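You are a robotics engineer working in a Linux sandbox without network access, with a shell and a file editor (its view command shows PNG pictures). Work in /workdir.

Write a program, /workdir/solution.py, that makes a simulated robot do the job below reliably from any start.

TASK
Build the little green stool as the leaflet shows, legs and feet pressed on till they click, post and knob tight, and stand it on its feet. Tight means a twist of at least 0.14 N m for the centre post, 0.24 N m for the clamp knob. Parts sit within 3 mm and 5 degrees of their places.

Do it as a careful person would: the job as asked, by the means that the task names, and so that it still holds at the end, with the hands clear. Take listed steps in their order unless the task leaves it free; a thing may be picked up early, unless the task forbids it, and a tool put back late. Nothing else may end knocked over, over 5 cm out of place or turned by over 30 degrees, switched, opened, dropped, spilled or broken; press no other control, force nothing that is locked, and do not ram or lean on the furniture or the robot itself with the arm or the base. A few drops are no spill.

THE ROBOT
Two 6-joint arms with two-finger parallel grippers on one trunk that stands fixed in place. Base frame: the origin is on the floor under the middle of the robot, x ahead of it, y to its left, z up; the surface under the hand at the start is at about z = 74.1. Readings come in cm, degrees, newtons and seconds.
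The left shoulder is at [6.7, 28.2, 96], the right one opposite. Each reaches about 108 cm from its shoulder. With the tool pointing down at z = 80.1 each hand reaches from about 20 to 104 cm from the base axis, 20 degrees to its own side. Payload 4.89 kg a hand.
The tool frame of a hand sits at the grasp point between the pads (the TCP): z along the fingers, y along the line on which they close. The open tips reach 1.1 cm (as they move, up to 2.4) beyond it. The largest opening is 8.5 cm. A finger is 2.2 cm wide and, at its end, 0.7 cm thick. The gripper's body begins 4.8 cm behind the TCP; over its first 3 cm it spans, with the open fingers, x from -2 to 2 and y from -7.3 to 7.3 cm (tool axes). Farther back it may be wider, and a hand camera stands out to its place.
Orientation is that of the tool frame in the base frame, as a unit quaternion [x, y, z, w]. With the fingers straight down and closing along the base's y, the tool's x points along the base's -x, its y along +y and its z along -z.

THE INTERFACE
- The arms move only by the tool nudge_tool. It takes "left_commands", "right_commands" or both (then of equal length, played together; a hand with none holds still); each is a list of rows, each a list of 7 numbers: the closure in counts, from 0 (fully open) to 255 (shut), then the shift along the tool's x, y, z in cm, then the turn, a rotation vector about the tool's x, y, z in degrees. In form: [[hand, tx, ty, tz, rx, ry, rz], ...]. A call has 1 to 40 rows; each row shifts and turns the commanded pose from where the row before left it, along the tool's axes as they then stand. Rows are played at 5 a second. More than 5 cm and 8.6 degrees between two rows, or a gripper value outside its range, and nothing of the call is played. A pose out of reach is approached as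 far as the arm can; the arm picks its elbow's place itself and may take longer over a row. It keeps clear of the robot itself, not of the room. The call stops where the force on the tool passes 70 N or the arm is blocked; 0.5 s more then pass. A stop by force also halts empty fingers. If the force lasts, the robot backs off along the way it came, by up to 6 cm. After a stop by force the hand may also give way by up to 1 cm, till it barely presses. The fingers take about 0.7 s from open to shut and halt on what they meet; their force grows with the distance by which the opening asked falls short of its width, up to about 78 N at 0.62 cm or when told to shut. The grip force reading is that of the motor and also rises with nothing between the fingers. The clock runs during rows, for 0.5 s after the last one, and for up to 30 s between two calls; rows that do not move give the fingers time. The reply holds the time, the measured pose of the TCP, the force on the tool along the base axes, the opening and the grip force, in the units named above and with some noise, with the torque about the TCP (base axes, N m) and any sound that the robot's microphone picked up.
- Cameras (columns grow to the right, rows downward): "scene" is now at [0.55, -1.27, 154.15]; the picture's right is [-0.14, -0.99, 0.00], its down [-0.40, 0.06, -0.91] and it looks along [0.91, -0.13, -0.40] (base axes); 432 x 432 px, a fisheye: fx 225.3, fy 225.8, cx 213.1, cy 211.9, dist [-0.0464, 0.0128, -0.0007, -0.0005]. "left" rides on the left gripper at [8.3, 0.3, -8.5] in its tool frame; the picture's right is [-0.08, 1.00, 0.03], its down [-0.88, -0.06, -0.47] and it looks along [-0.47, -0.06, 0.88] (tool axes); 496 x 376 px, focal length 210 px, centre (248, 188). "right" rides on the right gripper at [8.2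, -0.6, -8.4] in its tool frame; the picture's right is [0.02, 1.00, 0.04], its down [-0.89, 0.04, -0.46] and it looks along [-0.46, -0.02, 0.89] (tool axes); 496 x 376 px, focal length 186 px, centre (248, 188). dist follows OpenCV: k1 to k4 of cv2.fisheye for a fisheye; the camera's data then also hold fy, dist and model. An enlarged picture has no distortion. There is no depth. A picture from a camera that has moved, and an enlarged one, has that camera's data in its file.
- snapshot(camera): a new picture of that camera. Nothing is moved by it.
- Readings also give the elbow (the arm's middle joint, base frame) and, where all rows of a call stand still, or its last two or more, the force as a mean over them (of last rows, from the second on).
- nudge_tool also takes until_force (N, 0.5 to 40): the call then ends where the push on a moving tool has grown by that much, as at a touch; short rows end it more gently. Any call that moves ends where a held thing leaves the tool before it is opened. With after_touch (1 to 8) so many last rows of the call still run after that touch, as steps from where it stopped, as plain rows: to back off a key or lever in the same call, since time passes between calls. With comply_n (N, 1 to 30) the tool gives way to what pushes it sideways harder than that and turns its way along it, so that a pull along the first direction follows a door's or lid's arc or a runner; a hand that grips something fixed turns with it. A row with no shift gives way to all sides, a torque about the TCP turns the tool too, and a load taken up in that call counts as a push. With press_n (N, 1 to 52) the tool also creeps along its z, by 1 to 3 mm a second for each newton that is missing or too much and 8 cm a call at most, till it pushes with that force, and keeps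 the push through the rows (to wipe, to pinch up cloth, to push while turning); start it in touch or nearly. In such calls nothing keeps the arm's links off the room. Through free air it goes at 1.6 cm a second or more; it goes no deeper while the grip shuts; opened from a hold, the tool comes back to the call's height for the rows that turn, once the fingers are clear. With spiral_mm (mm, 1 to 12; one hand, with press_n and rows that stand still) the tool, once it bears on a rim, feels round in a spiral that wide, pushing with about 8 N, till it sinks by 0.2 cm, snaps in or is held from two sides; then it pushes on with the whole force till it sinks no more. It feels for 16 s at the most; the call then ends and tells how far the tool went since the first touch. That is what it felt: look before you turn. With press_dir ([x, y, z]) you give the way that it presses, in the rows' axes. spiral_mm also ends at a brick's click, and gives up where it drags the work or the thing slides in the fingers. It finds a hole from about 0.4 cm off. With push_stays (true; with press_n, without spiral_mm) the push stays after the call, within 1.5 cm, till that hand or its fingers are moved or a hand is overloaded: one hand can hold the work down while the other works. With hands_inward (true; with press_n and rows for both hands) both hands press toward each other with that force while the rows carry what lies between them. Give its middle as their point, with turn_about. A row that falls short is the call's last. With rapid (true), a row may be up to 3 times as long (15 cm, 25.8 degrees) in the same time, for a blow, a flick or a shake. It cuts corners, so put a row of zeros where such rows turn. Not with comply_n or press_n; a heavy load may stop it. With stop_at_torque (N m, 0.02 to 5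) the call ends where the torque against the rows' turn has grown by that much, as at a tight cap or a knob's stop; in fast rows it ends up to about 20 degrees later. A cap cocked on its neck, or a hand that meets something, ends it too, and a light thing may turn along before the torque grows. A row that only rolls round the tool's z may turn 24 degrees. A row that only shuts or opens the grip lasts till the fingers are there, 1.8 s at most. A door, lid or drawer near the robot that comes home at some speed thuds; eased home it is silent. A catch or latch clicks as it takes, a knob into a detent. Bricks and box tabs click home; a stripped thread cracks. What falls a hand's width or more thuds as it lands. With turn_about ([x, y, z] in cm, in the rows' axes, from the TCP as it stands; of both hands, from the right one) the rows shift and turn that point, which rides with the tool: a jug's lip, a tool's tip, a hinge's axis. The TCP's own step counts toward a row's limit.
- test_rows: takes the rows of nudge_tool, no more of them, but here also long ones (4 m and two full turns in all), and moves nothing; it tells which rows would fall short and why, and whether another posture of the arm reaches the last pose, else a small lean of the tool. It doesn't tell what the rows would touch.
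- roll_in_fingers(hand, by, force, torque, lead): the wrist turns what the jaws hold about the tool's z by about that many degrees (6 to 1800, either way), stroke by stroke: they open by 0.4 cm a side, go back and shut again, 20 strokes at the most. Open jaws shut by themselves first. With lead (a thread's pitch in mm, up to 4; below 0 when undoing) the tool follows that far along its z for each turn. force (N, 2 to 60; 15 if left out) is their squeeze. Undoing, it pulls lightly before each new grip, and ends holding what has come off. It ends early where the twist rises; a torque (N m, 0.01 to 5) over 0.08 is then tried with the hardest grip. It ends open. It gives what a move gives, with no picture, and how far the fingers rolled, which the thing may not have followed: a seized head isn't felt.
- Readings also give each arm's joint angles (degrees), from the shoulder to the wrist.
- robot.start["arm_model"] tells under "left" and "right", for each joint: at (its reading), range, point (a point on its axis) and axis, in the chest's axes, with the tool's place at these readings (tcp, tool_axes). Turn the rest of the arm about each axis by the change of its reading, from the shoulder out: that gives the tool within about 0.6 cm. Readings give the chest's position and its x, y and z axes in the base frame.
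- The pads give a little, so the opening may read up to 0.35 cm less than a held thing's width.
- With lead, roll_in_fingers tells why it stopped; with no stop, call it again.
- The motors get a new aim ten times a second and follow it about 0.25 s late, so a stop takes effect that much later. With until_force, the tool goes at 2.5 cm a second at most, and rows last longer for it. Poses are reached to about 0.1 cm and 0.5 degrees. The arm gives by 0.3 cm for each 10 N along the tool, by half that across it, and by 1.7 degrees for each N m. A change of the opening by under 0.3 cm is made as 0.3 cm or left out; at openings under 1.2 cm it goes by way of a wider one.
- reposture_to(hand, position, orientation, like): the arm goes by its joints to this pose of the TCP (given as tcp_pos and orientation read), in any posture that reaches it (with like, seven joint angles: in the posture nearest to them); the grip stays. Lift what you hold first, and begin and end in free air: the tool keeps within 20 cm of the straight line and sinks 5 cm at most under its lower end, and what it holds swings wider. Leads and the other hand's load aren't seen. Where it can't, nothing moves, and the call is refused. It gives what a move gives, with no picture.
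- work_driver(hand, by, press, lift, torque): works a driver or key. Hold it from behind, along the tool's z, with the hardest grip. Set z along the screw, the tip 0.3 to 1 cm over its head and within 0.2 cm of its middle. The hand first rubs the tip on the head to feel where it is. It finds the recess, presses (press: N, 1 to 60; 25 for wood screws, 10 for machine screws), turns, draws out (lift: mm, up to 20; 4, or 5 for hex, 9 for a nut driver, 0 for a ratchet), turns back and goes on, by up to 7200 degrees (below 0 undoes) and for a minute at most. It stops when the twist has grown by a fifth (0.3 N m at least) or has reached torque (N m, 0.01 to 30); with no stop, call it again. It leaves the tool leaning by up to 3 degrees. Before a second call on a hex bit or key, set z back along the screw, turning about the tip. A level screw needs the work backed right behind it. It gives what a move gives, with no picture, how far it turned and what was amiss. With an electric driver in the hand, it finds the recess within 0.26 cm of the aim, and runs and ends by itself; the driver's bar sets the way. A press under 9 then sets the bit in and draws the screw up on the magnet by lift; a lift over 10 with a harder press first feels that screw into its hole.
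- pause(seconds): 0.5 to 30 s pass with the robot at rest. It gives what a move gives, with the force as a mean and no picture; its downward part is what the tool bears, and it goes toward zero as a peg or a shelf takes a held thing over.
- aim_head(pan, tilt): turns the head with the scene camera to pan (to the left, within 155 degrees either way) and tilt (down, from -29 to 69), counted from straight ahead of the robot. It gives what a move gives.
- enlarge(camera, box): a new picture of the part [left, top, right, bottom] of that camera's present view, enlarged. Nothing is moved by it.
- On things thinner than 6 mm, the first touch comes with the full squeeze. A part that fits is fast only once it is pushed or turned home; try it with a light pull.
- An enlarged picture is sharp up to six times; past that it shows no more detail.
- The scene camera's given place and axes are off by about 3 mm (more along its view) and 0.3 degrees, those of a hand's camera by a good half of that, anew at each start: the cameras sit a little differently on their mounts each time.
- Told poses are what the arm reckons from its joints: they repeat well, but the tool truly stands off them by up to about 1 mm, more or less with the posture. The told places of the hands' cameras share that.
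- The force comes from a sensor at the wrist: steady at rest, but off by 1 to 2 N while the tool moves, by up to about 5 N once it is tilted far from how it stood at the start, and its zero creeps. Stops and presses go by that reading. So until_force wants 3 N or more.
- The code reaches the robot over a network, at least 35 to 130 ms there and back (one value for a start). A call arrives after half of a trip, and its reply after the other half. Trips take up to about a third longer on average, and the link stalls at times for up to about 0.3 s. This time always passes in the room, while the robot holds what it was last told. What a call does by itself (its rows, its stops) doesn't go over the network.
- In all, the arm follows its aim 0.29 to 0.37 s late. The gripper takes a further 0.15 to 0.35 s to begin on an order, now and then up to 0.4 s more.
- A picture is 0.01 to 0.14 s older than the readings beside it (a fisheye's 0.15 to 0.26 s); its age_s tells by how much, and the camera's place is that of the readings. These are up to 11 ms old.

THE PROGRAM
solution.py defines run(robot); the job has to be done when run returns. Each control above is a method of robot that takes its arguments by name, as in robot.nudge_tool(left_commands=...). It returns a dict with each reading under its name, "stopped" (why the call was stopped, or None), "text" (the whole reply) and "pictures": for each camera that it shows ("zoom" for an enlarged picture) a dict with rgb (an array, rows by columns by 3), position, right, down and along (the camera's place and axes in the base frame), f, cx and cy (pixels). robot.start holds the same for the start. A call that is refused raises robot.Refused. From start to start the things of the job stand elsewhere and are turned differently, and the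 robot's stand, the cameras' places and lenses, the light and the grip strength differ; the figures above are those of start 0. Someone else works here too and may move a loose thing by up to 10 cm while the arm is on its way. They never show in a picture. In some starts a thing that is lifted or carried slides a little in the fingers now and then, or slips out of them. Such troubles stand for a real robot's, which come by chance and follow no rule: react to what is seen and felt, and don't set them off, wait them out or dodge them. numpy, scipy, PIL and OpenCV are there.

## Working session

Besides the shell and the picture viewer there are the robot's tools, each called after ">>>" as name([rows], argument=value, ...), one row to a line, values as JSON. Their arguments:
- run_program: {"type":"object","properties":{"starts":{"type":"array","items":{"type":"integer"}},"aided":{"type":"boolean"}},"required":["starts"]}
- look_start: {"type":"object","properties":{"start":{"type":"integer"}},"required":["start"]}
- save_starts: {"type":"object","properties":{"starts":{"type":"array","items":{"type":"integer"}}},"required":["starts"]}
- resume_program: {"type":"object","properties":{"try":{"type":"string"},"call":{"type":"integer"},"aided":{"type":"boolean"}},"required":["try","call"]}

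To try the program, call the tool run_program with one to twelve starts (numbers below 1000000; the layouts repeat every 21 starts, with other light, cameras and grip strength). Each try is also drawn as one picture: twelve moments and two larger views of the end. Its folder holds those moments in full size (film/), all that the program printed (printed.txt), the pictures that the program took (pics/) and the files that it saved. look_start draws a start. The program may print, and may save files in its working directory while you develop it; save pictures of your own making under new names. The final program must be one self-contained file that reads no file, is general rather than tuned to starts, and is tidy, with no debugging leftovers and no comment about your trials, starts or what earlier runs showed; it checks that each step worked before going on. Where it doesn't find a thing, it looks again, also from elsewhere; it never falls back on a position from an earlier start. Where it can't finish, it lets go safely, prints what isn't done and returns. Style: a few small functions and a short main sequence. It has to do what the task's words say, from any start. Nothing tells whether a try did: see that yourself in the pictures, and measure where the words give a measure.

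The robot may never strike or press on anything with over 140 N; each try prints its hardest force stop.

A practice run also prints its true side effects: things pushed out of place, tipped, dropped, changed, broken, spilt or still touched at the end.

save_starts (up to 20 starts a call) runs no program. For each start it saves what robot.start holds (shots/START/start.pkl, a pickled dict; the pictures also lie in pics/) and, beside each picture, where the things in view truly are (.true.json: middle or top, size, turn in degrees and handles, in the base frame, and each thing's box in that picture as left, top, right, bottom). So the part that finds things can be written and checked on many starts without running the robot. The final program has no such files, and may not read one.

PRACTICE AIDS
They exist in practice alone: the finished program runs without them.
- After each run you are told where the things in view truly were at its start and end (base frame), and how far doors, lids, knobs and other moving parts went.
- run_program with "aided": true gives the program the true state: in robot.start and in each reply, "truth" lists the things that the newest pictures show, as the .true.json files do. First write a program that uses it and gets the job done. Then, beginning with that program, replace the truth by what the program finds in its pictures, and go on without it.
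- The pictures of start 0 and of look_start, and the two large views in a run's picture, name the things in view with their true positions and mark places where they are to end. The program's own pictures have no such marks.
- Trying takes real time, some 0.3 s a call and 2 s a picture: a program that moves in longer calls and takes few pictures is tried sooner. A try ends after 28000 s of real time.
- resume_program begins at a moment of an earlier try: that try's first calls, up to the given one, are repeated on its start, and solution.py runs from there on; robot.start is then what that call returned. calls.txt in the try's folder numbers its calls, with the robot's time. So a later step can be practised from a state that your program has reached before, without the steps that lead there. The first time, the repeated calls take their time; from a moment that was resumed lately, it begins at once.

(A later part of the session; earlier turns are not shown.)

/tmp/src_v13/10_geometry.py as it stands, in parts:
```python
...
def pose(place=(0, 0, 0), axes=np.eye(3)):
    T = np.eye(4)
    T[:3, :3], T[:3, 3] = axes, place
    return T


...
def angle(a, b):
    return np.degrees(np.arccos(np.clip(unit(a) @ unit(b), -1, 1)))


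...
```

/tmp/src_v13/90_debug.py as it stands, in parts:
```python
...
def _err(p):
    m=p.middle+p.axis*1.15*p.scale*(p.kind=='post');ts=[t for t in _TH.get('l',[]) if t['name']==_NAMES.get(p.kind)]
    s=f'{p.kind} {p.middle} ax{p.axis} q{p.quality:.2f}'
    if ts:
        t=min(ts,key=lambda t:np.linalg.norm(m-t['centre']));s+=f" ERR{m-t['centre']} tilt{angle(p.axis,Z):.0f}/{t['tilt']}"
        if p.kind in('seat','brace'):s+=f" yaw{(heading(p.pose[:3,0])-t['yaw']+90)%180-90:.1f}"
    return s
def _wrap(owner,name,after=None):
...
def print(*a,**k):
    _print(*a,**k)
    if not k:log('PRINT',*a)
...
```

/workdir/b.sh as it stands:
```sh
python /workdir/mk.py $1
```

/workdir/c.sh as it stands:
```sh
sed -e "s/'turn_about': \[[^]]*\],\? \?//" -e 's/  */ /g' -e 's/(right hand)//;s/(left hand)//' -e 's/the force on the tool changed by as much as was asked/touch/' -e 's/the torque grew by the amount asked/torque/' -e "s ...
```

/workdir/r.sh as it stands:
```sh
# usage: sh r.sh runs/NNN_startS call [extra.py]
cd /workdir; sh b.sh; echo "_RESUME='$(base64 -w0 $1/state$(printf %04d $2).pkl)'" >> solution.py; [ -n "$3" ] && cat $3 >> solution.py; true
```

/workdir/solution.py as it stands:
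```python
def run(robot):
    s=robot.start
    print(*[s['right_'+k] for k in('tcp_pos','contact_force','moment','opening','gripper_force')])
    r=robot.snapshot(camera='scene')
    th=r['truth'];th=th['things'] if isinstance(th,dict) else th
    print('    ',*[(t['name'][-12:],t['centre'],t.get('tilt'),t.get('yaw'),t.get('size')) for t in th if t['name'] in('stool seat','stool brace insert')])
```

```bash
cd /workdir && cat src/50_survey.py
```

```text
# ---------------------------------------------------------------- finding things

CELL = 1 / 3
GRID = np.stack(np.meshgrid(np.arange(48, 124, CELL), np.arange(-84, 72, CELL)), axis=-1)
LYING = turn(Y, 90)
# The ways in which each kind may rest: its axes, the height of its middle over the table,
# the heights at which its colour shows, and the turns about the vertical to be tried.
RESTING = dict(
    seat=[(np.eye(3), 1.83, [1.8], range(0, 180, 6))],
    block=[(np.eye(3), 1.55, [3.1], range(-40, 41, 5))],
    brace=[(np.eye(3), h, [h + 0.3], range(0, 180, 4)) for h in (1.0, 2.2)],
    leg=[(LYING, 1.9, [1.9], range(0, 180, 9))]
    + [(np.eye(3), h, [h - 3, h, h + 3, h + 5.5], [0]) for h in (7.6, 10.3)],
    post=[(LYING, 1.7, [1.7], range(0, 180, 15)), (np.eye(3), 3.8, [2, 4, 6], [0])],
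    knob=[(np.eye(3), 1.4, [1.7], [0]), (LYING, 2.1, [2.1], range(0, 180, 30))],
    foot=[(np.eye(3), 1.6, [1.9], [0]), (LYING, 2.1, [2.1], range(0, 180, 30))])
TURNED_OVER = [(turn(X, 95.5), 9.0, [4, 9, 14], range(0, 360, 7)), (turn(Y, 95.5), 11.5, [4, 11, 18], range(0, 360, 7)),
               (turn(X, 180), 13.7, [14.5], range(0, 180, 6))]
ON_TABLE = (1.5, 1.5, 0.02, 0, 0, 5)


def ramp(value, low, high):
    return np.clip((value - low) / (high - low), 0, 1)


def likeness(colour, tint):
    """From 0 to 1, how well log colours, taken against the table's, match a part's."""
    red, green, blue = np.moveaxis(colour, -1, 0)
    if tint is WHITE:
        return np.minimum(ramp(blue - red, 0.1, 0.28), ramp(green, -0.25, 0.1))
    if tint is BLACK:
        return np.minimum(ramp(blue - red, 0.15, 0.33), ramp(-green, 0.1, 0.45))
    if tint is DARK:  # A hole is darker than what is round it, but not always than the table.
        return ramp(cv2.morphologyEx(colour @ tint, cv2.MORPH_TOPHAT, np.ones((31, 31))), 0.3, 0.8)
    return ramp(colour @ tint, 0.4, 0.7)


def footprint(bodies, corner=GRID[0, 0], shape=GRID.shape[:2]):
    mask = np.zeros(shape, 'f4')
    for body in bodies:
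        cv2.fillConvexPoly(mask, cv2.convexHull(np.int32((body[:, :2] - corner) / CELL * 8)), 1, shift=3)
    return mask


def template(part):
    """Counts a colour for the part inside its footprint, and against it in a band round that."""
    half = int(np.abs(np.vstack(part.bodies())[:, :2]).max() / CELL) + 6
    inside = footprint(part.bodies(), -half * CELL, (2 * half + 1,) * 2)
    band = np.abs(ndimage.distance_transform_edt(1 - inside) - 3) < 1.6
    return (inside / inside.sum() - 0.7 * band / band.sum()).astype('f4')


def seat_doubt(seat):
    """How far off the seat may be as it rests on the table, in its own axes."""
    up = np.abs(np.round(seat.pose[2, :3]))
    return np.append(1.5 - 1.48 * up, 8 * up + 0.5 * (1 - up[2]))


def settled(seat, table):
    """The seat or stool, brought to rest on the table on the face that is nearest to being down."""
    up = np.round(seat.pose[2, :3] / np.abs(seat.pose[2, :3]).max() * 0.51)
    up = seat.pose[:3, :3] @ (up - 0.096 * Z * (up[2] == 0))
    level = seat.carried(pose(seat.centre, turn(np.cross(up, Z), angle(up, Z))) @ pose(-seat.centre))
    return level.carried(pose((table - np.vstack(level.solids())[:, 2].min()) * Z))


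def stud_shows(post, views):
    """How strongly the views show a grey, ridged stud at the post's upper end."""
    line, total = post.point(np.outer(np.linspace(7.0, 8.7, 20), Z)), 0.0
    for view in views:
        aside = 0.7 * unit(np.cross(post.axis, post.middle - view.told[:3, 3]))
        pixels = view.project(np.array([line - aside, line, line + aside]))
        colour = np.log(view.sample(view.rgb, pixels) + 8)
        sign = colour @ (-1, 0, 1) + 2 * np.abs(np.gradient(colour[..., 1], axis=1))
        shown = view.sample(view.clear * (1 - view.cover(post.bodies())), pixels).min(0)
        total += shown @ np.clip((sign[1] - sign[::2]).min(0), 0, 0.4)
    return total


def unevenness(cap, views):
    """How uneven the top of a knob or foot looks in each close view that faces it. Its closed end is plain."""
    spots = np.array([(x, y, 1) for x in range(-12, 13) for y in range(-12, 13) if np.hypot(x, y) < 12])
    found = []
    for view in views:
        pixels = view.project(cap.point(spots * (0.1, 0.1, LENGTH[cap.kind] - 0.05)))[None]
        faced = angle(view.told[:3, 3] - cap.middle, cap.axis) < 55
        if faced and np.ptp(pixels, axis=1).max() > 17 and view.sample(view.clear, pixels).min() > 0.9:
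            shade = np.log(view.sample(view.rgb, pixels)[0].mean(1) + 8)
            found.append(np.std(shade - spots @ np.linalg.pinv(spots) @ shade))
    return found


def wrong_way_round(part, views):
    if part.kind in CAPS:
        return min(unevenness(part, views), default=0) > 0.2 or max(unevenness(part.reversed(), views), default=1) < 0.1
    return part.kind == 'post' and stud_shows(part.reversed(), views) > stud_shows(part, views)


def refined(part, views, reach=1.2):
    """A loose part fitted to the views, whichever way round or up suits them."""
    kind = part.kind
    if kind in ('seat', 'leaflet', 'block'):
        return fit(part, views, seat_doubt(part), reach)
    doubt = (5, 5, 5) if kind == 'brace' else (8, 8, 0) if kind in RODS else (15, 15, 0)
    ways = [part, part.reversed()] if kind == 'leg' else [part]
    if kind in CAPS:
        others = [turn(Z, yaw) @ LYING for yaw in range(0, 180, 45)] if part.upright else [np.eye(3)]
        ways += [part.at(pose(part.middle, axes) @ pose(-Z * LENGTH[kind] / 2)) for axes in others]
    if kind == 'leg' and part.upright:  # Its lower end may be sunk in a hole.
        views = [copy.copy(view) for view in views]
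        for view in views:
            view.hide([part.middle + lathe((2, -7.5), (2, -4.2))])
    best = max((fit(way, views, (1, 1, 1, *doubt), reach) for way in ways),
               key=lambda way: way.quality + 0.1 * way.upright)
    if wrong_way_round(best, views):
        return fit(best.reversed(), views, (1, 1, 1, *doubt), 0.5)
    return best


def gap(a, b):
    """The least distance between two parts' axes."""
    a, b = (p.point(np.outer(np.linspace(0.1, 0.9, 12), Z) * LENGTH[p.kind]) for p in (a, b))
    return np.linalg.norm(a[:, None] - b, axis=2).min()


def teeters(leg, block):
    """Whether this is a leg that lies along the very edge of the block's base."""
    if (leg.kind, block.kind) != ('leg', 'block') or leg.upright:
        return False
    leg, base = leg.carried(inverse(block.pose)), block.scale * SOLID['block'][1][:, :2]
    inside = np.ptp(base, axis=0) / 2 - np.abs(leg.point(6 * Z)[:2] - base.mean(0))
    return -0.6 < inside.min() < 1.2 and abs(leg.axis[inside.argmin()]) < 0.5


class Survey:
    """Views of the table from several places, and the search in them."""

    def __init__(self, views, table, scale):
        self.views, self.table, self.scale, self.colours = views, table, scale, []
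        for view in views:
            colour = np.log(view.rgb + 8)
            level, seen = (image[90:-75, 45:-75] for image in self.level(view, colour, 0))
            self.colours.append(colour - np.median(level[seen] if seen.any() else colour[0], axis=0))

    def level(self, view, image, height):
        """A view's image as a map of a plane above the table, and where the view sees that plane."""
        pixels = view.project(np.dstack([GRID, np.full(GRID.shape[:2], self.table + height)]))
        return view.sample(image, pixels), view.sample(view.clear, pixels) > 0.99

    def agreed(self, images, heights):
        """A map of the least that the views' images show at these heights."""
        levels = [self.level(view, image, h) for view, image in zip(self.views, images) for h in heights]
        return np.min([np.where(seen, image, 2) for image, seen in levels], axis=0) % 2

    def guesses(self, kind, known=(), more=()):
        """Rough poses at which all views show the kind's colour in its shape, the best first."""
        images, found, scale = [likeness(colour, TINT[kind]) for colour in self.colours], [], self.scale
        tops = {part.kind: footprint(part.bodies() if part.kind == 'table' else part.solids()[:1]) for part in known}
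        low = cv2.erode(tops.get('table', np.ones(GRID.shape[:2])), np.ones((45, 5)))
        low = low * ramp(GRID[..., 0], 122, 110) * (1 - tops.get('leaflet', 0))
        high = cv2.dilate(tops.get('block', 0) + tops.get('seat', 0 * low), np.ones((9, 9)))
        for (axes, middle, heights, yaws), (rise, allowed) in itertools.product([*RESTING[kind], *more],
                                                                                ((0, low), (2, high))):
            if not allowed.any() or rise and middle > 7:
                continue
            shown = self.agreed(images, np.add(heights, rise))
            parts = [Part(kind, pose(axes=turn(Z, yaw) @ axes) @ pose(-Z * LENGTH[kind] / 2 * scale), scale)
                     for yaw in yaws]
            scores = np.array([cv2.filter2D(shown, -1, template(p), borderType=cv2.BORDER_CONSTANT) for p in parts])
            best = cv2.GaussianBlur(scores.max(0), (0, 0), 0.7)
            for i, j in np.argwhere((best * allowed > 0.22) & (best == ndimage.maximum_filter(best, 7))):
                part = parts[scores[:, i, j].argmax()]
                found.append((best[i, j] * min(allowed[i, j], 1),
                              part.carried(pose([*GRID[i, j], self.table + middle + rise]))))
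        return sorted(found, key=lambda guess: -guess[0])

    def sweep(self, kind, near, xs, ys, yaws, rate):
        """A flat, four-sided thing: the pose at which the steps in colour across its edges rate best."""
        corners = SHAPE[kind][0]
        sides = np.roll(corners, -1, axis=0) - corners
        edge = corners + sides * np.linspace(0.04, 0.96, 20)[:, None, None]
        inward = unit(np.roll(sides, -1, axis=0))
        pairs = np.concatenate([edge + 0.8 * inward, edge - 1.0 * inward]).reshape(-1, 3)
        places, rated = box(near[0] + np.array(xs), near[1] + np.array(ys), [self.table]), []
        for yaw in yaws:
            score = 0
            for view, colour in zip(self.views, self.colours):
                pixels = view.project(places[:, None] + pairs @ turn(Z, yaw).T)
                inner, outer = np.split(view.sample(np.dstack([colour, view.clear]), pixels), 2, axis=1)
                score += rate((inner - outer)[..., :3] * (inner[..., 3:] + outer[..., 3:] > 1.98))
            rated.append((score.max(), yaw, score.argmax()))
        _, yaw, index = max(rated)
        return Part(kind, pose(places[index], turn(Z, yaw)), 1.0)

    def surroundings(self, centre):
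        """The leaflet, the table and the two cardboard inserts: the flat tray and the block with holes."""
        def lighter(steps):
            return np.clip(steps @ (-0.6, 0, 1.4), -0.1, 0.3).mean(1)

        def warmer(steps):
            return np.clip(steps @ (1.6, 0, -1.2), -0.2, 0.4).mean(1)

        def different(steps):
            steps = np.clip(steps @ np.array([(1, -1, 0), (0, 0.25, 0), (0, -0.7, 0.7)]).T, -0.05, 0.05)
            return np.linalg.norm(steps.mean(1), axis=1) + 0.5 * np.linalg.norm(steps, axis=2).mean(1)

        leaflet = self.sweep('leaflet', centre, range(10, 30), range(-15, 16), range(-21, 22, 3), lighter)
        leaflet = refined(leaflet, self.views, 2.0)
        table = self.sweep('table', leaflet.point(-44 * X), range(-7, 8), range(-12, 13), range(-16, 17), warmer)
        self.hide([leaflet])
        block = self.find('block', 1, [table])
        side = -1 if block and block[0].middle[1] < centre[1] else 1
        tray = self.sweep('tray', table.point([20, -32 * side, 0]), range(-10, 12), range(-10, 11), range(-30, 31, 4),
                          different)
        return [leaflet, table, tray] + block

    def hide(self, parts):
        for view in self.views:
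            view.hide([body for part in parts for body in part.bodies()])

    @contextlib.contextmanager
    def without(self, parts):
        """Hides these parts for a while."""
        shown = [view.clear for view in self.views]
        self.hide(parts)
        yield
        for view, clear in zip(self.views, shown):
            view.clear = clear

    def find_seat(self, last):
        """The seat with all that is fitted to it: where it was last, or else anywhere."""
        seat = refined(last, self.views, 1.5)
        if seat.quality < 0.5:
            whole = last.due is None
            ways = [last.at(pose(guess.middle, turn(Z, yaw)) @ moved(guess.pose, -guess.middle))
                    for _, guess in self.guesses('seat', more=TURNED_OVER * whole)[:8] for yaw in (0, 180)]
            ways = [refined(way, self.views, 2.0) for way in ways if whole or way.pose[:3, 0] @ last.pose[:3, 0] > 0]
            seat = max([seat] + ways, key=lambda way: way.quality)
        if seat.quality < 0.3:
            raise Failed('the seat is not to be seen')
        return seat

    def find(self, kind, count, known, places=()):
        """Up to count things of this kind, on the table or at these places. They are hidden from the further search."""
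        if not count:
            return []
        guesses = self.guesses(kind, known)[:4 * count + 5] + [(0.22, Part(kind, T, self.scale)) for T in places]
        fitted, found = [(score, refined(part, self.views)) for score, part in guesses], []
        for score, part in sorted(fitted, key=lambda pair: -pair[0] * pair[1].quality):
            if len(found) < count and all(gap(part, other) > 1.9 for other in found):
                part = refined(part, self.views, 0.6) if found else part
                part.quality *= score
                if part.quality > 0.1:
                    found.append(part)
                    self.hide([part] * (kind != 'block'))
                    part.pose = moved(part.pose, max(self.table - np.vstack(part.solids())[:, 2].min(), 0) * Z)
        return found

    def find_loose(self, seat, fixed, held):
        """The parts that are neither fitted nor held. What else has their colour is hidden from the search."""
        found = []
        self.hide(seat.fittings())
        for kind in ('brace', 'leg', 'post', 'knob', 'foot'):
            with self.without(found + [part for part in fixed + [seat] if TINT.get(part.kind) is TINT[kind]]):
                found += self.find(kind, len(seat.vacant(kind)) - held.count(kind), fixed + [seat],
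                                   [seat.place(at) for at in seat.vacant(kind) if kind == seat.due])
        return found
```

```bash
cd /workdir && cat src/30_shapes.py; sed -n '1,/^def fit/p' src/40_vision.py
```

```text
# ---------------------------------------------------------------- shapes

def lathe(*profile, at=((0, 0),)):
    """The corners of a convex body: a profile of (radius, height), turned about upright axes."""
    a = np.radians(np.arange(0, 360, 15))
    return np.array([(x + r * c, y + r * s, z) for x, y in at for r, z in profile
                     for c, s in zip(np.cos(a), np.sin(a))])


def box(xs, ys, zs):
    return np.array(list(itertools.product(xs, ys, zs)), float)


BALL = lathe((0.4, -0.95), (0.95, -0.4), (0.95, 0.4), (0.4, 0.95))
CORNERS = np.array([(1, 1), (-1, 1), (-1, -1), (1, -1)])
SOCKETS = CORNERS * (8.5, 6.0)
RODS, CAPS = ('post', 'leg'), ('knob', 'foot')
# Weights for log red, green and blue; with them a part stands out from wood and card by about 1.
GREEN, ORANGE, WHITE, BLACK, DARK = np.array(
    [(-2, 2, 0), (2.2, -2, -0.2), (-1.6, 0.1, 1.9), (-0.8, -0.7, 0.8), (-0.5, -0.5, -0.3)], 'f4')
TINT = dict(seat=GREEN, post=WHITE, leg=GREEN, brace=WHITE, knob=ORANGE, foot=BLACK, leaflet=WHITE, block=DARK)
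SHAPE = dict(
    seat=[lathe((2.38, 1.0), (2.4, 2.2), at=CORNERS * (9.12, 6.62))]
    + [lathe((2.0, 1), (2.0, 3.55), at=[s]) for s in SOCKETS],
    post=[lathe((1.26, 0), (1.26, 6.6))],
    leg=[lathe((1.22, 0.05), (1.5, 0.3), (1.5, 8.1)), lathe((1.15, 8.1), (1.15, 13.92), (0.87, 14.25))],
    brace=[lathe((2.04, 0.6), (2.04, 0.95), at=[s]) for s in SOCKETS] + [lathe((1.7, 0.6), (1.7, 0.95))]
    + [lathe((0.9, 0.6), (0.9, 0.95), at=[s, -s]) for s in SOCKETS[:2]],
    knob=[lathe((1.67, -0.1), (1.67, 1.38), (1.36, 1.7))],
    foot=[lathe((1.68, 0), (1.68, 1.8), (1.34, 2.18))],
    leaflet=[np.array([(0, -21, 0), (0, 21, 0), (15, 21, 25.9), (15, -21, 25.9)])],
    table=[np.array([(0, -62.5, 0), (0, 62.5, 0), (82, 62.5, 0), (82, -62.5, 0)])],
    tray=[np.insert(CORNERS * (13.8, 12.9), 2, 0.6, axis=1)],
    block=[lathe((1.55, 3.1), at=[c]) for c in CORNERS * (4.1, 4.8)])
SEAT_TOP = lathe((1.9, 0), (2.4, 0.6), (2.4, 1.2), at=CORNERS * (9.12, 6.62))
# What a hand has to keep clear of, where that is more than the outline that is seen.
SOLID = dict(
    SHAPE,
    seat=[lathe((1.9, 0), (2.4, 0.6), at=CORNERS * (9.12, 6.62)), lathe((1.4, 0.6), (1.4, 1.9), (0.4, 3.1))]
    + SHAPE['seat'][1:] + [box(np.multiply(xs, sign), np.multiply(ys, sign), (0.6, 2.2)) for sign in (1, -1)
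                           for xs, ys in (((-10, 10), (8.6, 9)), ((11.1, 11.5), (-7.5, 7.5)))],
    brace=[np.vstack([body - 0.6 * Z, body + 0.2 * Z]) for body in SHAPE['brace']],
    post=SHAPE['post'] + [lathe((0.4, 6.6), (0.4, 8.9))],
    leaflet=[np.vstack([SHAPE['leaflet'][0], box((-0.5, 18), (-21, 21), (0,))])],
    table=[box((-25, 90), (-90, 90), (-9, 0))],
    tray=[box((-13.8, 13.8), (-12.9, 12.9), (0, 0.8))] + [box((-3, 12.5), (y - 1, y + 1), (0, 1.4)) for y in (-9, 9)],
    block=[box((-7.2, 7.2), (-8.1, 8.1), (0, 3.1)), box((-17.7, 9.1), (-10.6, 10.6), (0, 0.75)),
           lathe((0.5, 0), (0.5, 2.1), at=[(-13.2, 4.8)])],
    snag=[0.05 * BALL])
LENGTH = dict(dict.fromkeys(SOLID, 0), seat=3.65, post=6.6, leg=14.4, brace=1.15, knob=1.8, foot=2.2, block=3.1)
# The leaflet's steps: where on the seat the lower ends of the parts belong.
STEPS = dict(post=[(0, 0, 1.9)], leg=[(x, y, 0.45) for x, y in SOCKETS], brace=[(0, 0, 8.6)],
             knob=[(0, 0, 9.8)], foot=[(x, y, 13.4) for x, y in SOCKETS])


class Hulls:
    """Convex bodies, as sets of planes."""

    def __init__(self, bodies):
        self.planes = [np.unique(ConvexHull(body).equations.round(5), axis=0).T for body in bodies]

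    def clearance(self, points):
        """About how far each point is from the nearest body; below zero inside one."""
        return np.min([(points @ planes[:3] + planes[3]).max(1) for planes in self.planes], axis=0)


def tip_reach(width):
    return np.interp(width, [0, 3.5, 5.5, 7, OPEN], [2.36, 2.26, 1.96, 1.6, 1.05])


def fingers(width):
    """Convex bodies, in the tool's frame, that cover what a hand's camera sees of its gripper."""
    y, z = width / 2, tip_reach(width)
    tip = box((-1.2, 1.2), (y - 0.05, y + 0.85), (z + 0.05,))
    root = box((-1.4, 1.4), (y - 0.05, y + 1.7), (z - 3.7,))
    joint = box((-1.9, 1.9), (y + 0.1, y + 3.4), (z - 3.7, z - 5.2))
    knuckle = box((-2.1, 2.1), (0.4, 5 + width / 3.5), (-7.2,))
    one = [np.vstack([tip, root]), np.vstack([joint, knuckle])]
    return one + [body * (1, -1, 1) for body in one] + [box((-2, 3.4), (-4, 4), (-7.5, -5.6))]


def hand_balls(T, width):
    """Balls that fill the gripper and its camera, the large ones with room to spare: rows of x, y, z, radius."""
    y, z = width / 2, tip_reach(width)
    finger = [(x, y + 0.35, z - back, 0.35) for x in (-0.75, 0, 0.75) for back in (0.35, 1.1, 1.9)]
    finger += [(x, y + out, z - back, radius) for x in (-0.7, 0.7)
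               for out, back, radius in ((0.6, 2.9, 0.7), (1.1, 4.4, 1.2), (2.2, 5.3, 1.2), (2.0, 7.4, 1.7))]
    finger += [(0, 1.5, -7, 2.2), (0, 4.8, -9, 2.4)]
    body = [(0, 0, -11.5, 4.5), (0, 0, -16, 5), (0, 0, -20, 5), (8.6, 0, -9.3, 3), (5, 0, -12, 3), (-4, 0, -11, 3.2)]
    balls = np.vstack([finger, np.multiply(finger, (1, -1, 1, 1)), body])
    return np.c_[placed(T, balls[:, :3]), balls[:, 3]]


# ---------------------------------------------------------------- seeing

def nudged(T, change, about=(0, 0, 0)):
    """The pose, shifted and turned by six numbers in its own axes."""
    R = Rotation.from_rotvec(change[3:6], degrees=True).as_matrix()
    return T @ pose(change[:3] + about - R @ about, R)


def camera_pose(picture):
    return pose(picture['position'], np.stack([picture[k] for k in ('right', 'down', 'along')], axis=1))


class Camera:
    """A camera, and how far it truly sits from its told place."""

    def __init__(self, rig, name, arm=None):
        self.rig, self.name, self.arm, self.error = rig, name, arm, np.zeros(6)
        self.doubt = np.array([0.3, 0.3, 0.5, 0.3, 0.3, 0.3]) * (0.55 if arm else 1)
        self.lens = rig.call('snapshot', camera=name)['pictures'][name]
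        self.mount = inverse(self.carrier()) @ camera_pose(self.lens)

    def carrier(self):
        return self.arm.pose if self.arm else np.eye(4)

    def look(self, hidden=(), point=None, radius=None):
        """A new view, with the arms and these parts hidden: all that the camera sees, or enlarged round a point."""
        if point is None:
            picture = self.rig.call('snapshot', camera=self.name)['pictures'][self.name]
        else:
            picture = self.rig.call('enlarge', camera=self.name, box=self.window(point, radius))['pictures']['zoom']
        view, bodies = View(picture, self), [body for part in hidden for body in part.bodies()]
        for arm in self.rig.arms:
            hand = [placed(arm.pose, body) for body in fingers(arm.reading('opening'))]
            if arm is self.arm:
                view.hide(hand)
            else:
                bodies += hand + [ball[:3] + ball[3] * BALL for ball in arm.balls(arm.pose, OPEN) if ball[3] > 2]
        view.hide([body for body in bodies if placed(inverse(view.told), body)[:, 2].min() > 2])
        return view

    def window(self, point, radius):
        lens, size = self.lens, np.array(self.lens['rgb'].shape[1::-1])
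        ray = placed(inverse(self.carrier() @ self.mount), point)
        depth = max(ray[2], 1)
        if lens.get('model') == 'fisheye':
            depth = np.linalg.norm(ray) * np.sinc(angle(ray, Z) / 180)
        half = size / 2 * np.clip(2 * radius * lens['f'] / depth / size.min(), 0.2, 1)
        middle = np.clip(lens['f'] * ray[:2] / depth + (lens['cx'], lens['cy']), half, size - half)
        return [int(round(v)) for v in (*(middle - half), *(middle + half))]


class View:
    """A picture, with a mask of what in it is not hidden. If it is lenient, mere shading counts as an edge."""

    lenient = False

    def __init__(self, picture, camera):
        self.camera, self.told = camera, camera_pose(picture)
        self.focal, self.centre = picture['f'], np.array([picture['cx'], picture['cy']]) - 0.5
        self.rgb = cv2.GaussianBlur(np.asarray(picture['rgb'], 'f4'), (0, 0), 0.8)
        self.clear = np.ones(self.rgb.shape[:2], 'f4')

    def project(self, points, error=None):
        T = nudged(self.told, self.camera.error if error is None else error)
        rays = (points - T[:3, 3]) @ T[:3, :3]
        return self.centre + self.focal * rays[..., :2] / np.maximum(rays[..., 2:], 0.5)

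    def sample(self, image, pixels):
        return cv2.remap(image, pixels.astype('f4'), None, cv2.INTER_LINEAR)

    def cover(self, bodies):
        mask = np.zeros(self.clear.shape, 'f4')
        for body in bodies:
            cv2.fillConvexPoly(mask, cv2.convexHull(np.int32(8 * self.project(body))), 1, shift=3)
        return mask

    def hide(self, bodies):
        self.clear = self.clear * (1 - cv2.dilate(self.cover(bodies), np.ones((5, 5))))

    def outline(self, bodies, clear):
        """Points on the bodies' common outline that the view shows, and its normals there."""
        points, normals = [], []
        for body in bodies:
            pixels = self.project(body)
            ring = cv2.convexHull(pixels.astype('f4'), returnPoints=False)[:, 0]
            ring = np.append(ring, ring[0])
            sides = np.diff(pixels[ring], axis=0)
            along = np.append(0, np.cumsum(np.linalg.norm(sides, axis=1)))
            at = np.linspace(0, along[-1], int(np.clip(along[-1] / 4, 12, 240)), endpoint=False)
            points.append(np.stack([np.interp(at, along, c) for c in body[ring].T], axis=1))
            normals.append(unit(sides[np.searchsorted(along, at, 'right') - 1])[:, ::-1] * (1, -1))
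        points, normals = np.vstack(points), np.vstack(normals)
        near = self.project(points)[:, None] + normals[:, None] * np.array([[3], [-3]])
        shown = (self.sample(self.cover(bodies), near)[:, 0] < 0.1) & (self.sample(clear, near).min(1) > 0.9)
        return points[shown], normals[shown]

    def edges(self, part, reach):
        """Seeks the outline within reach: its points and normals, the edges found, and their weights."""
        clear = self.clear * (1 - self.cover(part.trim()))
        points, normals = self.outline(part.bodies(), clear)
        if not len(points):
            return points, normals, normals, np.zeros(0)
        pixels, each = self.project(points), np.arange(len(points))
        span = int(np.clip(reach * self.focal / np.linalg.norm(points.mean(0) - self.told[:3, 3]), 3, 60))
        steps = np.arange(-span - 3, span + 4)
        line = pixels[:, None] + normals[:, None] * steps[:, None]
        rgb, clear = self.sample(self.rgb, line), self.sample(clear, line) > 0.99
        colour = np.log(rgb + 8)
        jump = (colour[:, :-6] + colour[:, 1:-5] - colour[:, 5:-1] - colour[:, 6:]) / 2
        tint = unit(jump) if self.lenient else np.broadcast_to(TINT[part.kind], jump.shape)
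        drop = (jump * tint).sum(2) * clear[:, :-6] * clear[:, 6:]
        lengths = np.linalg.norm(rgb[:, 2:] - rgb[:, :-2], axis=2)[:, 2:-2]
        best = (lengths ** 0.3 * np.clip(drop, 0, 1.5) * np.exp(-0.5 * (steps[3:-3] / span) ** 2)).argmax(1)
        near = rgb[each[:, None], best[:, None] + np.arange(7)]
        level = (near * tint[each, best, None] / (near[:, -1:] + 8)).sum(2)
        falls = np.maximum(-np.diff(level, axis=1), 1e-6) ** 2
        offset = steps[best + 3] + falls @ np.arange(-2.5, 3) / falls.sum(1)
        return points, normals, pixels + normals * offset[:, None], np.clip(4 * drop[each, best] - 0.8, 0, 1)


class Part:
    """A thing and where it is. The seat also lists the kinds and places of what is fitted to it."""

    def __init__(self, kind, T, scale, fitted=()):
        self.kind, self.pose, self.scale, self.fitted, self.quality = kind, T, scale, fitted, 0.0

    @property
    def axis(self):
        return self.pose[:3, 2]

    @property
    def upright(self):
        return abs(self.axis[2]) > 0.75

    @property
    def middle(self):
        return self.point(Z * LENGTH[self.kind] / 2)

    @property
    def centre(self):
        """The middle of the thing together with what is fitted to it."""
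        return self.point(Z * max([LENGTH[self.kind]] + [at[2] + LENGTH[kind] for kind, at in self.fitted]) / 2)

    @property
    def due(self):
        """The kind that is to be fitted next."""
        return next(filter(self.vacant, STEPS), None)

    def point(self, local):
        return placed(self.pose, self.scale * np.asarray(local))

    def place(self, at):
        return pose(self.point(at), self.pose[:3, :3])

    def vacant(self, kind):
        return [at for at in STEPS[kind] if (kind, at) not in self.fitted]

    def fittings(self):
        return [Part(kind, self.place(at), self.scale) for kind, at in self.fitted]

    def bodies(self):
        """The bodies that show in its colour."""
        legs = [part for part in self.fittings() if part.kind == 'leg']
        top = [self.point(SEAT_TOP)] if legs and self.axis[2] < 0.5 else []
        return [part.point(body) for part in [self] + legs for body in SHAPE[part.kind]] + top

    def trim(self):
        """The bodies of other colours that are fitted to it."""
        return [body for part in self.fittings() if part.kind != 'leg' for body in part.solids()]

    def solids(self):
        return [part.point(body) for part in [self] + self.fittings() for body in SOLID[part.kind]]

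    def at(self, T):
        return Part(self.kind, T, self.scale, self.fitted)

    def carried(self, T):
        return self.at(T @ self.pose)

    def reversed(self):
        return self.at(self.pose @ pose(Z * LENGTH[self.kind] * self.scale, turn(X, 180)))

    def changed(self, change):
        about = Z * LENGTH[self.kind] / 2 * self.scale
        return Part(self.kind, nudged(self.pose, change, about), self.scale + change[6], self.fitted)


def fit(part, views, doubt, reach=1.0, calibrate=False):
```

```bash
cd /workdir && grep -n 'SEAT\|FAST\|PRINT\|== mount\|     seat' runs/060_start148/log.txt | head -24; ls runs/060_start148/state*; grep -h '^SEAT' runs/05[5-8]_*/log.txt | grep -o ' q[0-9.]*' | tr -d ' q' | python -c "
import sys,numpy as np
q=np.array([float(x) for x in sys.stdin]);print(len(q),np.percentile(q,[0,1,5,10,25,50,75,100]))"; grep -H '^SEAT' runs/05[5-8]_*/log.txt | awk '{for(i=1;i<=NF;i++) if($i ~ /^q0/){q=substr($i,2); if(q<0.5) print}}' | cut -c1-130 | head -40
```

```text
30:     seat [82.27 -6.85 76.02] ax[0. 0. 1.] q0.82 
48:SEAT seat [82.29 -6.87 76.01] ax[0. 0. 1.] q0.69
56:     seat [82.28 -6.85 76.05] ax[0. 0. 1.] q0.82 
68:== mount post real 64
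136:SEAT seat [ 74.59 -11.16  76.04] ax[-0. -0.  1.] q0.63
147:FAST True seat [ 74.34 -11.22  77.4 ] ax[-0.    0.02  1.  ] q0.74
193:== mount leg real 283
238:SEAT seat [ 74.69 -11.13  76.05] ax[-0. -0.  1.] q0.54
247:== mount leg real 350
292:SEAT seat [ 74.86 -11.43  76.06] ax[-0. -0.  1.] q0.57
301:== mount leg real 416
346:SEAT seat [ 75.04 -11.36  76.07] ax[-0. -0.  1.] q0.56
355:== mount leg real 486
400:SEAT seat [ 75.33 -11.38  76.07] ax[-0. -0.  1.] q0.55
409:== mount brace real 554
435:SEAT seat [ 75.24 -11.36  76.07] ax[-0. -0.  1.] q0.52
444:== mount knob real 635
471:SEAT seat [ 75.32 -10.79  76.04] ax[-0. -0.  1.] q0.63
482:FAST True seat [ 75.34 -10.78  76.58] ax[-0.01 -0.01  1.  ] q0.70
550:== mount foot real 955
578:SEAT seat [ 75.48 -10.59  76.02] ax[-0. -0.  1.] q0.67
594:== mount foot real 1007
628:SEAT seat [ 75.4  -10.68  76.  ] ax[-0. -0.  1.] q0.68
637:== mount foot real 1053
runs/060_start148/state0004.pkl
runs/060_start148/state0040.pkl
runs/060_start148/state0103.pkl
runs/060_start148/state0144.pkl
runs/060_start148/state0185.pkl
runs/060_start148/state0226.pkl
runs/060_start148/state0267.pkl
runs/060_start148/state0308.pkl
runs/060_start148/state0333.pkl
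runs/060_start148/state0364.pkl
runs/060_start148/state0427.pkl
runs/060_start148/state0460.pkl
runs/060_start148/state0493.pkl
runs/060_start148/state0534.pkl
runs/060_start148/state0574.pkl
runs/060_start148/state0589.pkl
runs/060_start148/state0612.pkl
runs/060_start148/state0613.pkl
677 [0.49   0.5376 0.59   0.63   0.67   0.72   0.76   0.89  ]
runs/056_start101/log.txt:SEAT seat [ 74.63 -23.64  76.7 ] ax[ 0. -0.  1.] q0.49
```

```bash
cd /workdir && cat > x_prop.py <<'E'

def _prop(r,b,*a):
    views=_LF[0][1]
    for reach in (0.8,):
        p=fit(b.seat,views,(0.5,0.5,0.5,2,2,2),reach)
        log('PROP',_err(p),'dq %.2f dz %.2f tilt %.1f'%(p.quality-b.seat.quality,p.pose[2,3]-b.seat.pose[2,3],angle(p.axis,b.seat.axis)))
_wrap(Bench,'review_seat',_prop)
E
sh r.sh runs/060_start148 144 x_prop.py
```

```text
(no output)
```

>>> resume_program(try="060_start148", call=144, aided=true)

```text
start 148: the program ran to its end; ended at 1012 s after 468 calls; force stops 0; side effects: none; picture: runs/064_start148/film.png
truly, at the start (base frame, cm): stool seat middle [82.2, -6.9, 76.0], turned -79.0 degrees; cross brace middle [92.9, -42.0, 75.9], turned 1.0 degrees; centre post middle [81.4, 5.9, 75.5], turned 101.0 degrees; stool leg middle [71.1, 25.8, 76.5], turned -47.0 degrees; stool leg middle [71.1, 18.6, 76.5], turned -34.0 degrees; stool leg middle [91.0, 39.1, 75.7], turned 57.0 degrees; stool leg middle [99.0, 30.7, 75.7], turned -103.0 degrees; clamp knob middle [73.6, -46.5, 75.9], turned -45.0 degrees; rubber foot middle [75.5, 15.7, 76.1], turned 19.0 degrees; rubber foot middle [70.0, -35.3, 76.0], turned 121.0 degrees; rubber foot middle [95.7, -25.0, 75.3], turned -21.0 degrees; rubber foot middle [65.4, -46.3, 75.9], turned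 44.0 degrees; stool leg insert middle [81.0, 21.1, 75.7], turned -77.0 degrees; stool brace insert middle [79.6, -37.1, 74.8], turned -86.0 degrees
truly, at the end (base frame, cm): stool seat middle [81.9, -9.7, 87.9], turned 179.0 degrees; cross brace middle [81.9, -9.6, 80.1], turned -1.0 degrees; stool leg middle [90.4, -3.9, 82.1], turned -88.0 degrees; stool leg middle [73.6, -3.6, 82.1], turned 77.0 degrees; stool leg middle [73.3, -15.4, 82.1], turned 19.0 degrees; stool leg middle [90.2, -15.8, 82.1], turned -95.0 degrees; clamp knob middle [81.9, -9.7, 78.6], turned -39.0 degrees; rubber foot middle [90.2, -15.8, 75.3], turned -39.0 degrees; rubber foot middle [90.4, -3.9, 75.3], turned 142.0 degrees; rubber foot middle [73.3, -15.4, 75.3], turned -139.0 degrees; rubber foot middle [73.6, -3.6, 75.3], turned 97.0 degrees
The stool is built and stands on its feet.
```

```bash
cd /workdir && grep -h 'SEAT\|PROP\|PRINT' runs/064_start148/log.txt | sh c.sh
```

```text
SEAT seat [ 74.68 -11.13 76.05] ax[-0. -0. 1.] q0.54 ERR[ 0.08 0.17 -0.35] tilt0/2 yaw0.6
PROP seat [ 74.58 -11.11 76.43] ax[-0.03 0.03 1. ] q0.87 ERR[-0.02 0.19 0.03] tilt2/2 yaw-0.2 dq 0.32 dz 0.38 tilt 2.5
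SEAT seat [ 74.83 -11.43 76.05] ax[-0. -0. 1.] q0.58 ERR[ 0.03 0.17 -0.35] tilt0/2 yaw0.8
PROP seat [ 74.75 -11.33 76.44] ax[-0.03 0.04 1. ] q0.83 ERR[-0.05 0.27 0.04] tilt3/2 yaw0.1 dq 0.26 dz 0.39 tilt 2.7
SEAT seat [ 74.97 -11.43 76.06] ax[-0. -0. 1.] q0.57 ERR[ 0.17 0.17 -0.34] tilt0/2 yaw0.9
PROP seat [ 74.86 -11.42 76.29] ax[-0.01 0.04 1. ] q0.79 ERR[ 0.06 0.18 -0.11] tilt2/2 yaw-0.1 dq 0.22 dz 0.23 tilt 2.3
SEAT seat [ 75.25 -11.57 76.07] ax[-0. -0. 1.] q0.55 ERR[ 0.05 0.13 -0.33] tilt0/2 yaw1.1
PROP seat [ 75.16 -11.63 76.21] ax[-0.01 0.02 1. ] q0.67 ERR[-0.04 0.07 -0.19] tilt1/2 yaw-0.2 dq 0.12 dz 0.14 tilt 1.4
SEAT seat [ 75.3 -11.81 76.07] ax[-0. -0. 1.] q0.50 ERR[ 0. 0.09 -0.33] tilt0/2 yaw1.5
PROP seat [ 75.2 -11.84 76.44] ax[-0.03 0.03 1. ] q0.76 ERR[-0.1 0.06 0.04] tilt2/2 yaw0.4 dq 0.25 dz 0.37 tilt 2.3
SEAT seat [ 75.31 -11.65 76.08] ax[-0. -0. 1.] q0.51 ERR[ 0.01 0.25 -0.32] tilt0/2 yaw1.1
PROP seat [ 75.28 -11.8 76.26] ax[-0.01 0.03 1. ] q0.70 ERR[-0.02 0.1 -0.14] tilt2/2 yaw0.1 dq 0.19 dz 0.18 tilt 1.8
SEAT seat [ 75.6 -11.65 76.09] ax[-0. -0. 1.] q0.56 ERR[ 0. 0.25 -0.31] tilt0/2 yaw1.1
PROP seat [ 75.55 -11.7 76.37] ax[-0.02 0.02 1. ] q0.75 ERR[-0.05 0.2 -0.03] tilt2/2 yaw0.5 dq 0.18 dz 0.28 tilt 1.7
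SEAT seat [ 75.41 -11.45 76.09] ax[-0. -0. 1.] q0.65 ERR[ 0.01 0.25 -0.31] tilt0/2 yaw0.3
PROP seat [ 75.35 -11.54 76.2 ] ax[-0. 0.02 1. ] q0.79 ERR[-0.05 0.16 -0.2 ] tilt1/2 yaw-0.1 dq 0.14 dz 0.11 tilt 1.2
SEAT seat [ 75.4 -11.57 76.09] ax[-0. -0. 1.] q0.62 ERR[-0. 0.13 -0.31] tilt0/2 yaw0.2
PROP seat [ 75.38 -11.52 76.31] ax[-0.03 0.03 1. ] q0.87 ERR[-0.02 0.18 -0.09] tilt2/2 yaw-0.2 dq 0.24 dz 0.21 tilt 2.4
SEAT seat [ 75.67 -11.54 76.1 ] ax[-0. -0. 1.] q0.57 ERR[ 0.07 0.16 -0.3 ] tilt0/2 yaw0.2
PROP seat [ 75.66 -11.55 76.29] ax[-0.02 0.04 1. ] q0.83 ERR[ 0.06 0.15 -0.11] tilt2/2 yaw-0.6 dq 0.26 dz 0.20 tilt 2.4
SEAT seat [ 76.6 -11.13 76.1 ] ax[-0. -0. 1.] q0.56 ERR[ 0.4 0.07 -0.3 ] tilt0/2 yaw0.6
PROP seat [ 76.78 -11.1 75.7 ] ax[-0.04 -0.01 1. ] q0.62 ERR[ 0.58 0.1 -0.7 ] tilt2/2 yaw0.6 dq 0.06 dz -0.39 tilt 2.2
SEAT seat [69.66 -4.5 83.07] ax[ 0.49 -0.86 -0.11] q0.69 ERR[ 0.06 -0. -0.13] tilt96/96 yaw-0.4
PROP seat [69.67 -4.46 83.31] ax[ 0.49 -0.86 -0.12] q0.77 ERR[0.07 0.04 0.11] tilt97/96 yaw-0.5 dq 0.08 dz 0.26 tilt 0.6
PRINT The stool is built and stands on its feet.
```

```bash
cd /workdir && python - <<'E'
import re,glob
def show(f):
    s=open(f).read()
    out=[]
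    for kind in('post','knob'):
        for m in re.finditer(r'== tighten %s(.*?)(?=== )'%kind,s,re.S):
            o=''
            for l in m.group(1).split('\n'):
                if 'stop_at_torque' in l:o+=' |S' + ('!' if 'stopped' in l else '')
                elif 'press_n' in l:o+=' %d'%round(100*float(re.search(r'Mz(\S+)',l).group(1)))
            out.append((kind,o))
    return out
print(show('runs/064_start148/log.txt'))
for f in sorted(glob.glob('runs/05[78]_*/log.txt')):
    for k,o in show(f):
        if k=='knob' or o.count('!')>1:print(f[14:17],k,o.replace(' |S','S'))
E
```

```text
[('knob', ' |S! 1 0 0 0 -1 3 5 7 8 11 10 18 14 22 2 14 20 23 |S! 5 7 7 9 8 11 10 13 16 20 22 21 22 25 25 26 31 25')]
110 knob SSSSSSS! 6 -8 12 13 8 12 31 1 13 24 2 19 35 32 16 28 44 36
114 knob SSSSSSS! 33 31 35 39 39 45
115 knob SSSSSS! 6 40 19 19 29 21 19 47
116 knob SSSSS! 14 11 13 18 12 23 20 29 29 30 38 41
117 knob SSSSSSS! 13 19 27 17 18 35 39 37 40 42 46
118 knob SSSSSS! 20 12 21 25 30 31 37 39 44
119 knob SSSSSSS! 21 25 30 25 36 37 38 40 46
120 knob SSSSS! 5 -4 2 19 14 15 22 25 19 31 22 63
121 knob SSSSSSSS! 6 28 3 21 21 20 28 26 29 41 50
122 knob SSSSS! 17 25 22 27 31 25 33 37 46
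123 knob SSSSSSS! 19 19 27 35 25 32 28 21 19 38 34 36 37 31 44 41 46
124 knob SSSSSSS! -1 21 14 8 26 10 20 33 38 33 39 40 41 45
125 knob SSSSSSS! 25 35 29 41 31 33 51
126 knob SSSSSSSS! 31 34 37 40 41
127 knob SSSSSS! 5 26 28 30 12 37 32 23 44
128 knob SSSSSS! 3 4 -6 10 7 6 -3 3 10 11 29 9 10 16 30 42 48
129 knob SSSSSS! -6 3 5 0 0 11 11 10 18 22 20 43 47
130 knob SSSSSS! 15 20 25 23 17 20 20 28 28 22 30 24 32 37 38 43 49
131 knob SSSSSSS! 5 13 19 22 25 24 24 23 28 22 33 39 33 44 38 37 47
132 knob SSSSSS! 7 1 7 4 4 -1 -5 23 29 26 30 34 40 35 37 46
133 knob SSSSS! 4 10 16 18 20 18 29 31 31 33 38 35 42
134 knob SSSSSS! 13 17 9 11 24 22 22 26 33 39 35 42 42 45 46
135 knob SSSSSSS! 23 22 27 26 27 28 35 42 45
136 knob SSSSSS! 2 6 10 1 -10 20 -19 24 30 -13 23 16 38 -16 -18 38 -15 37
```

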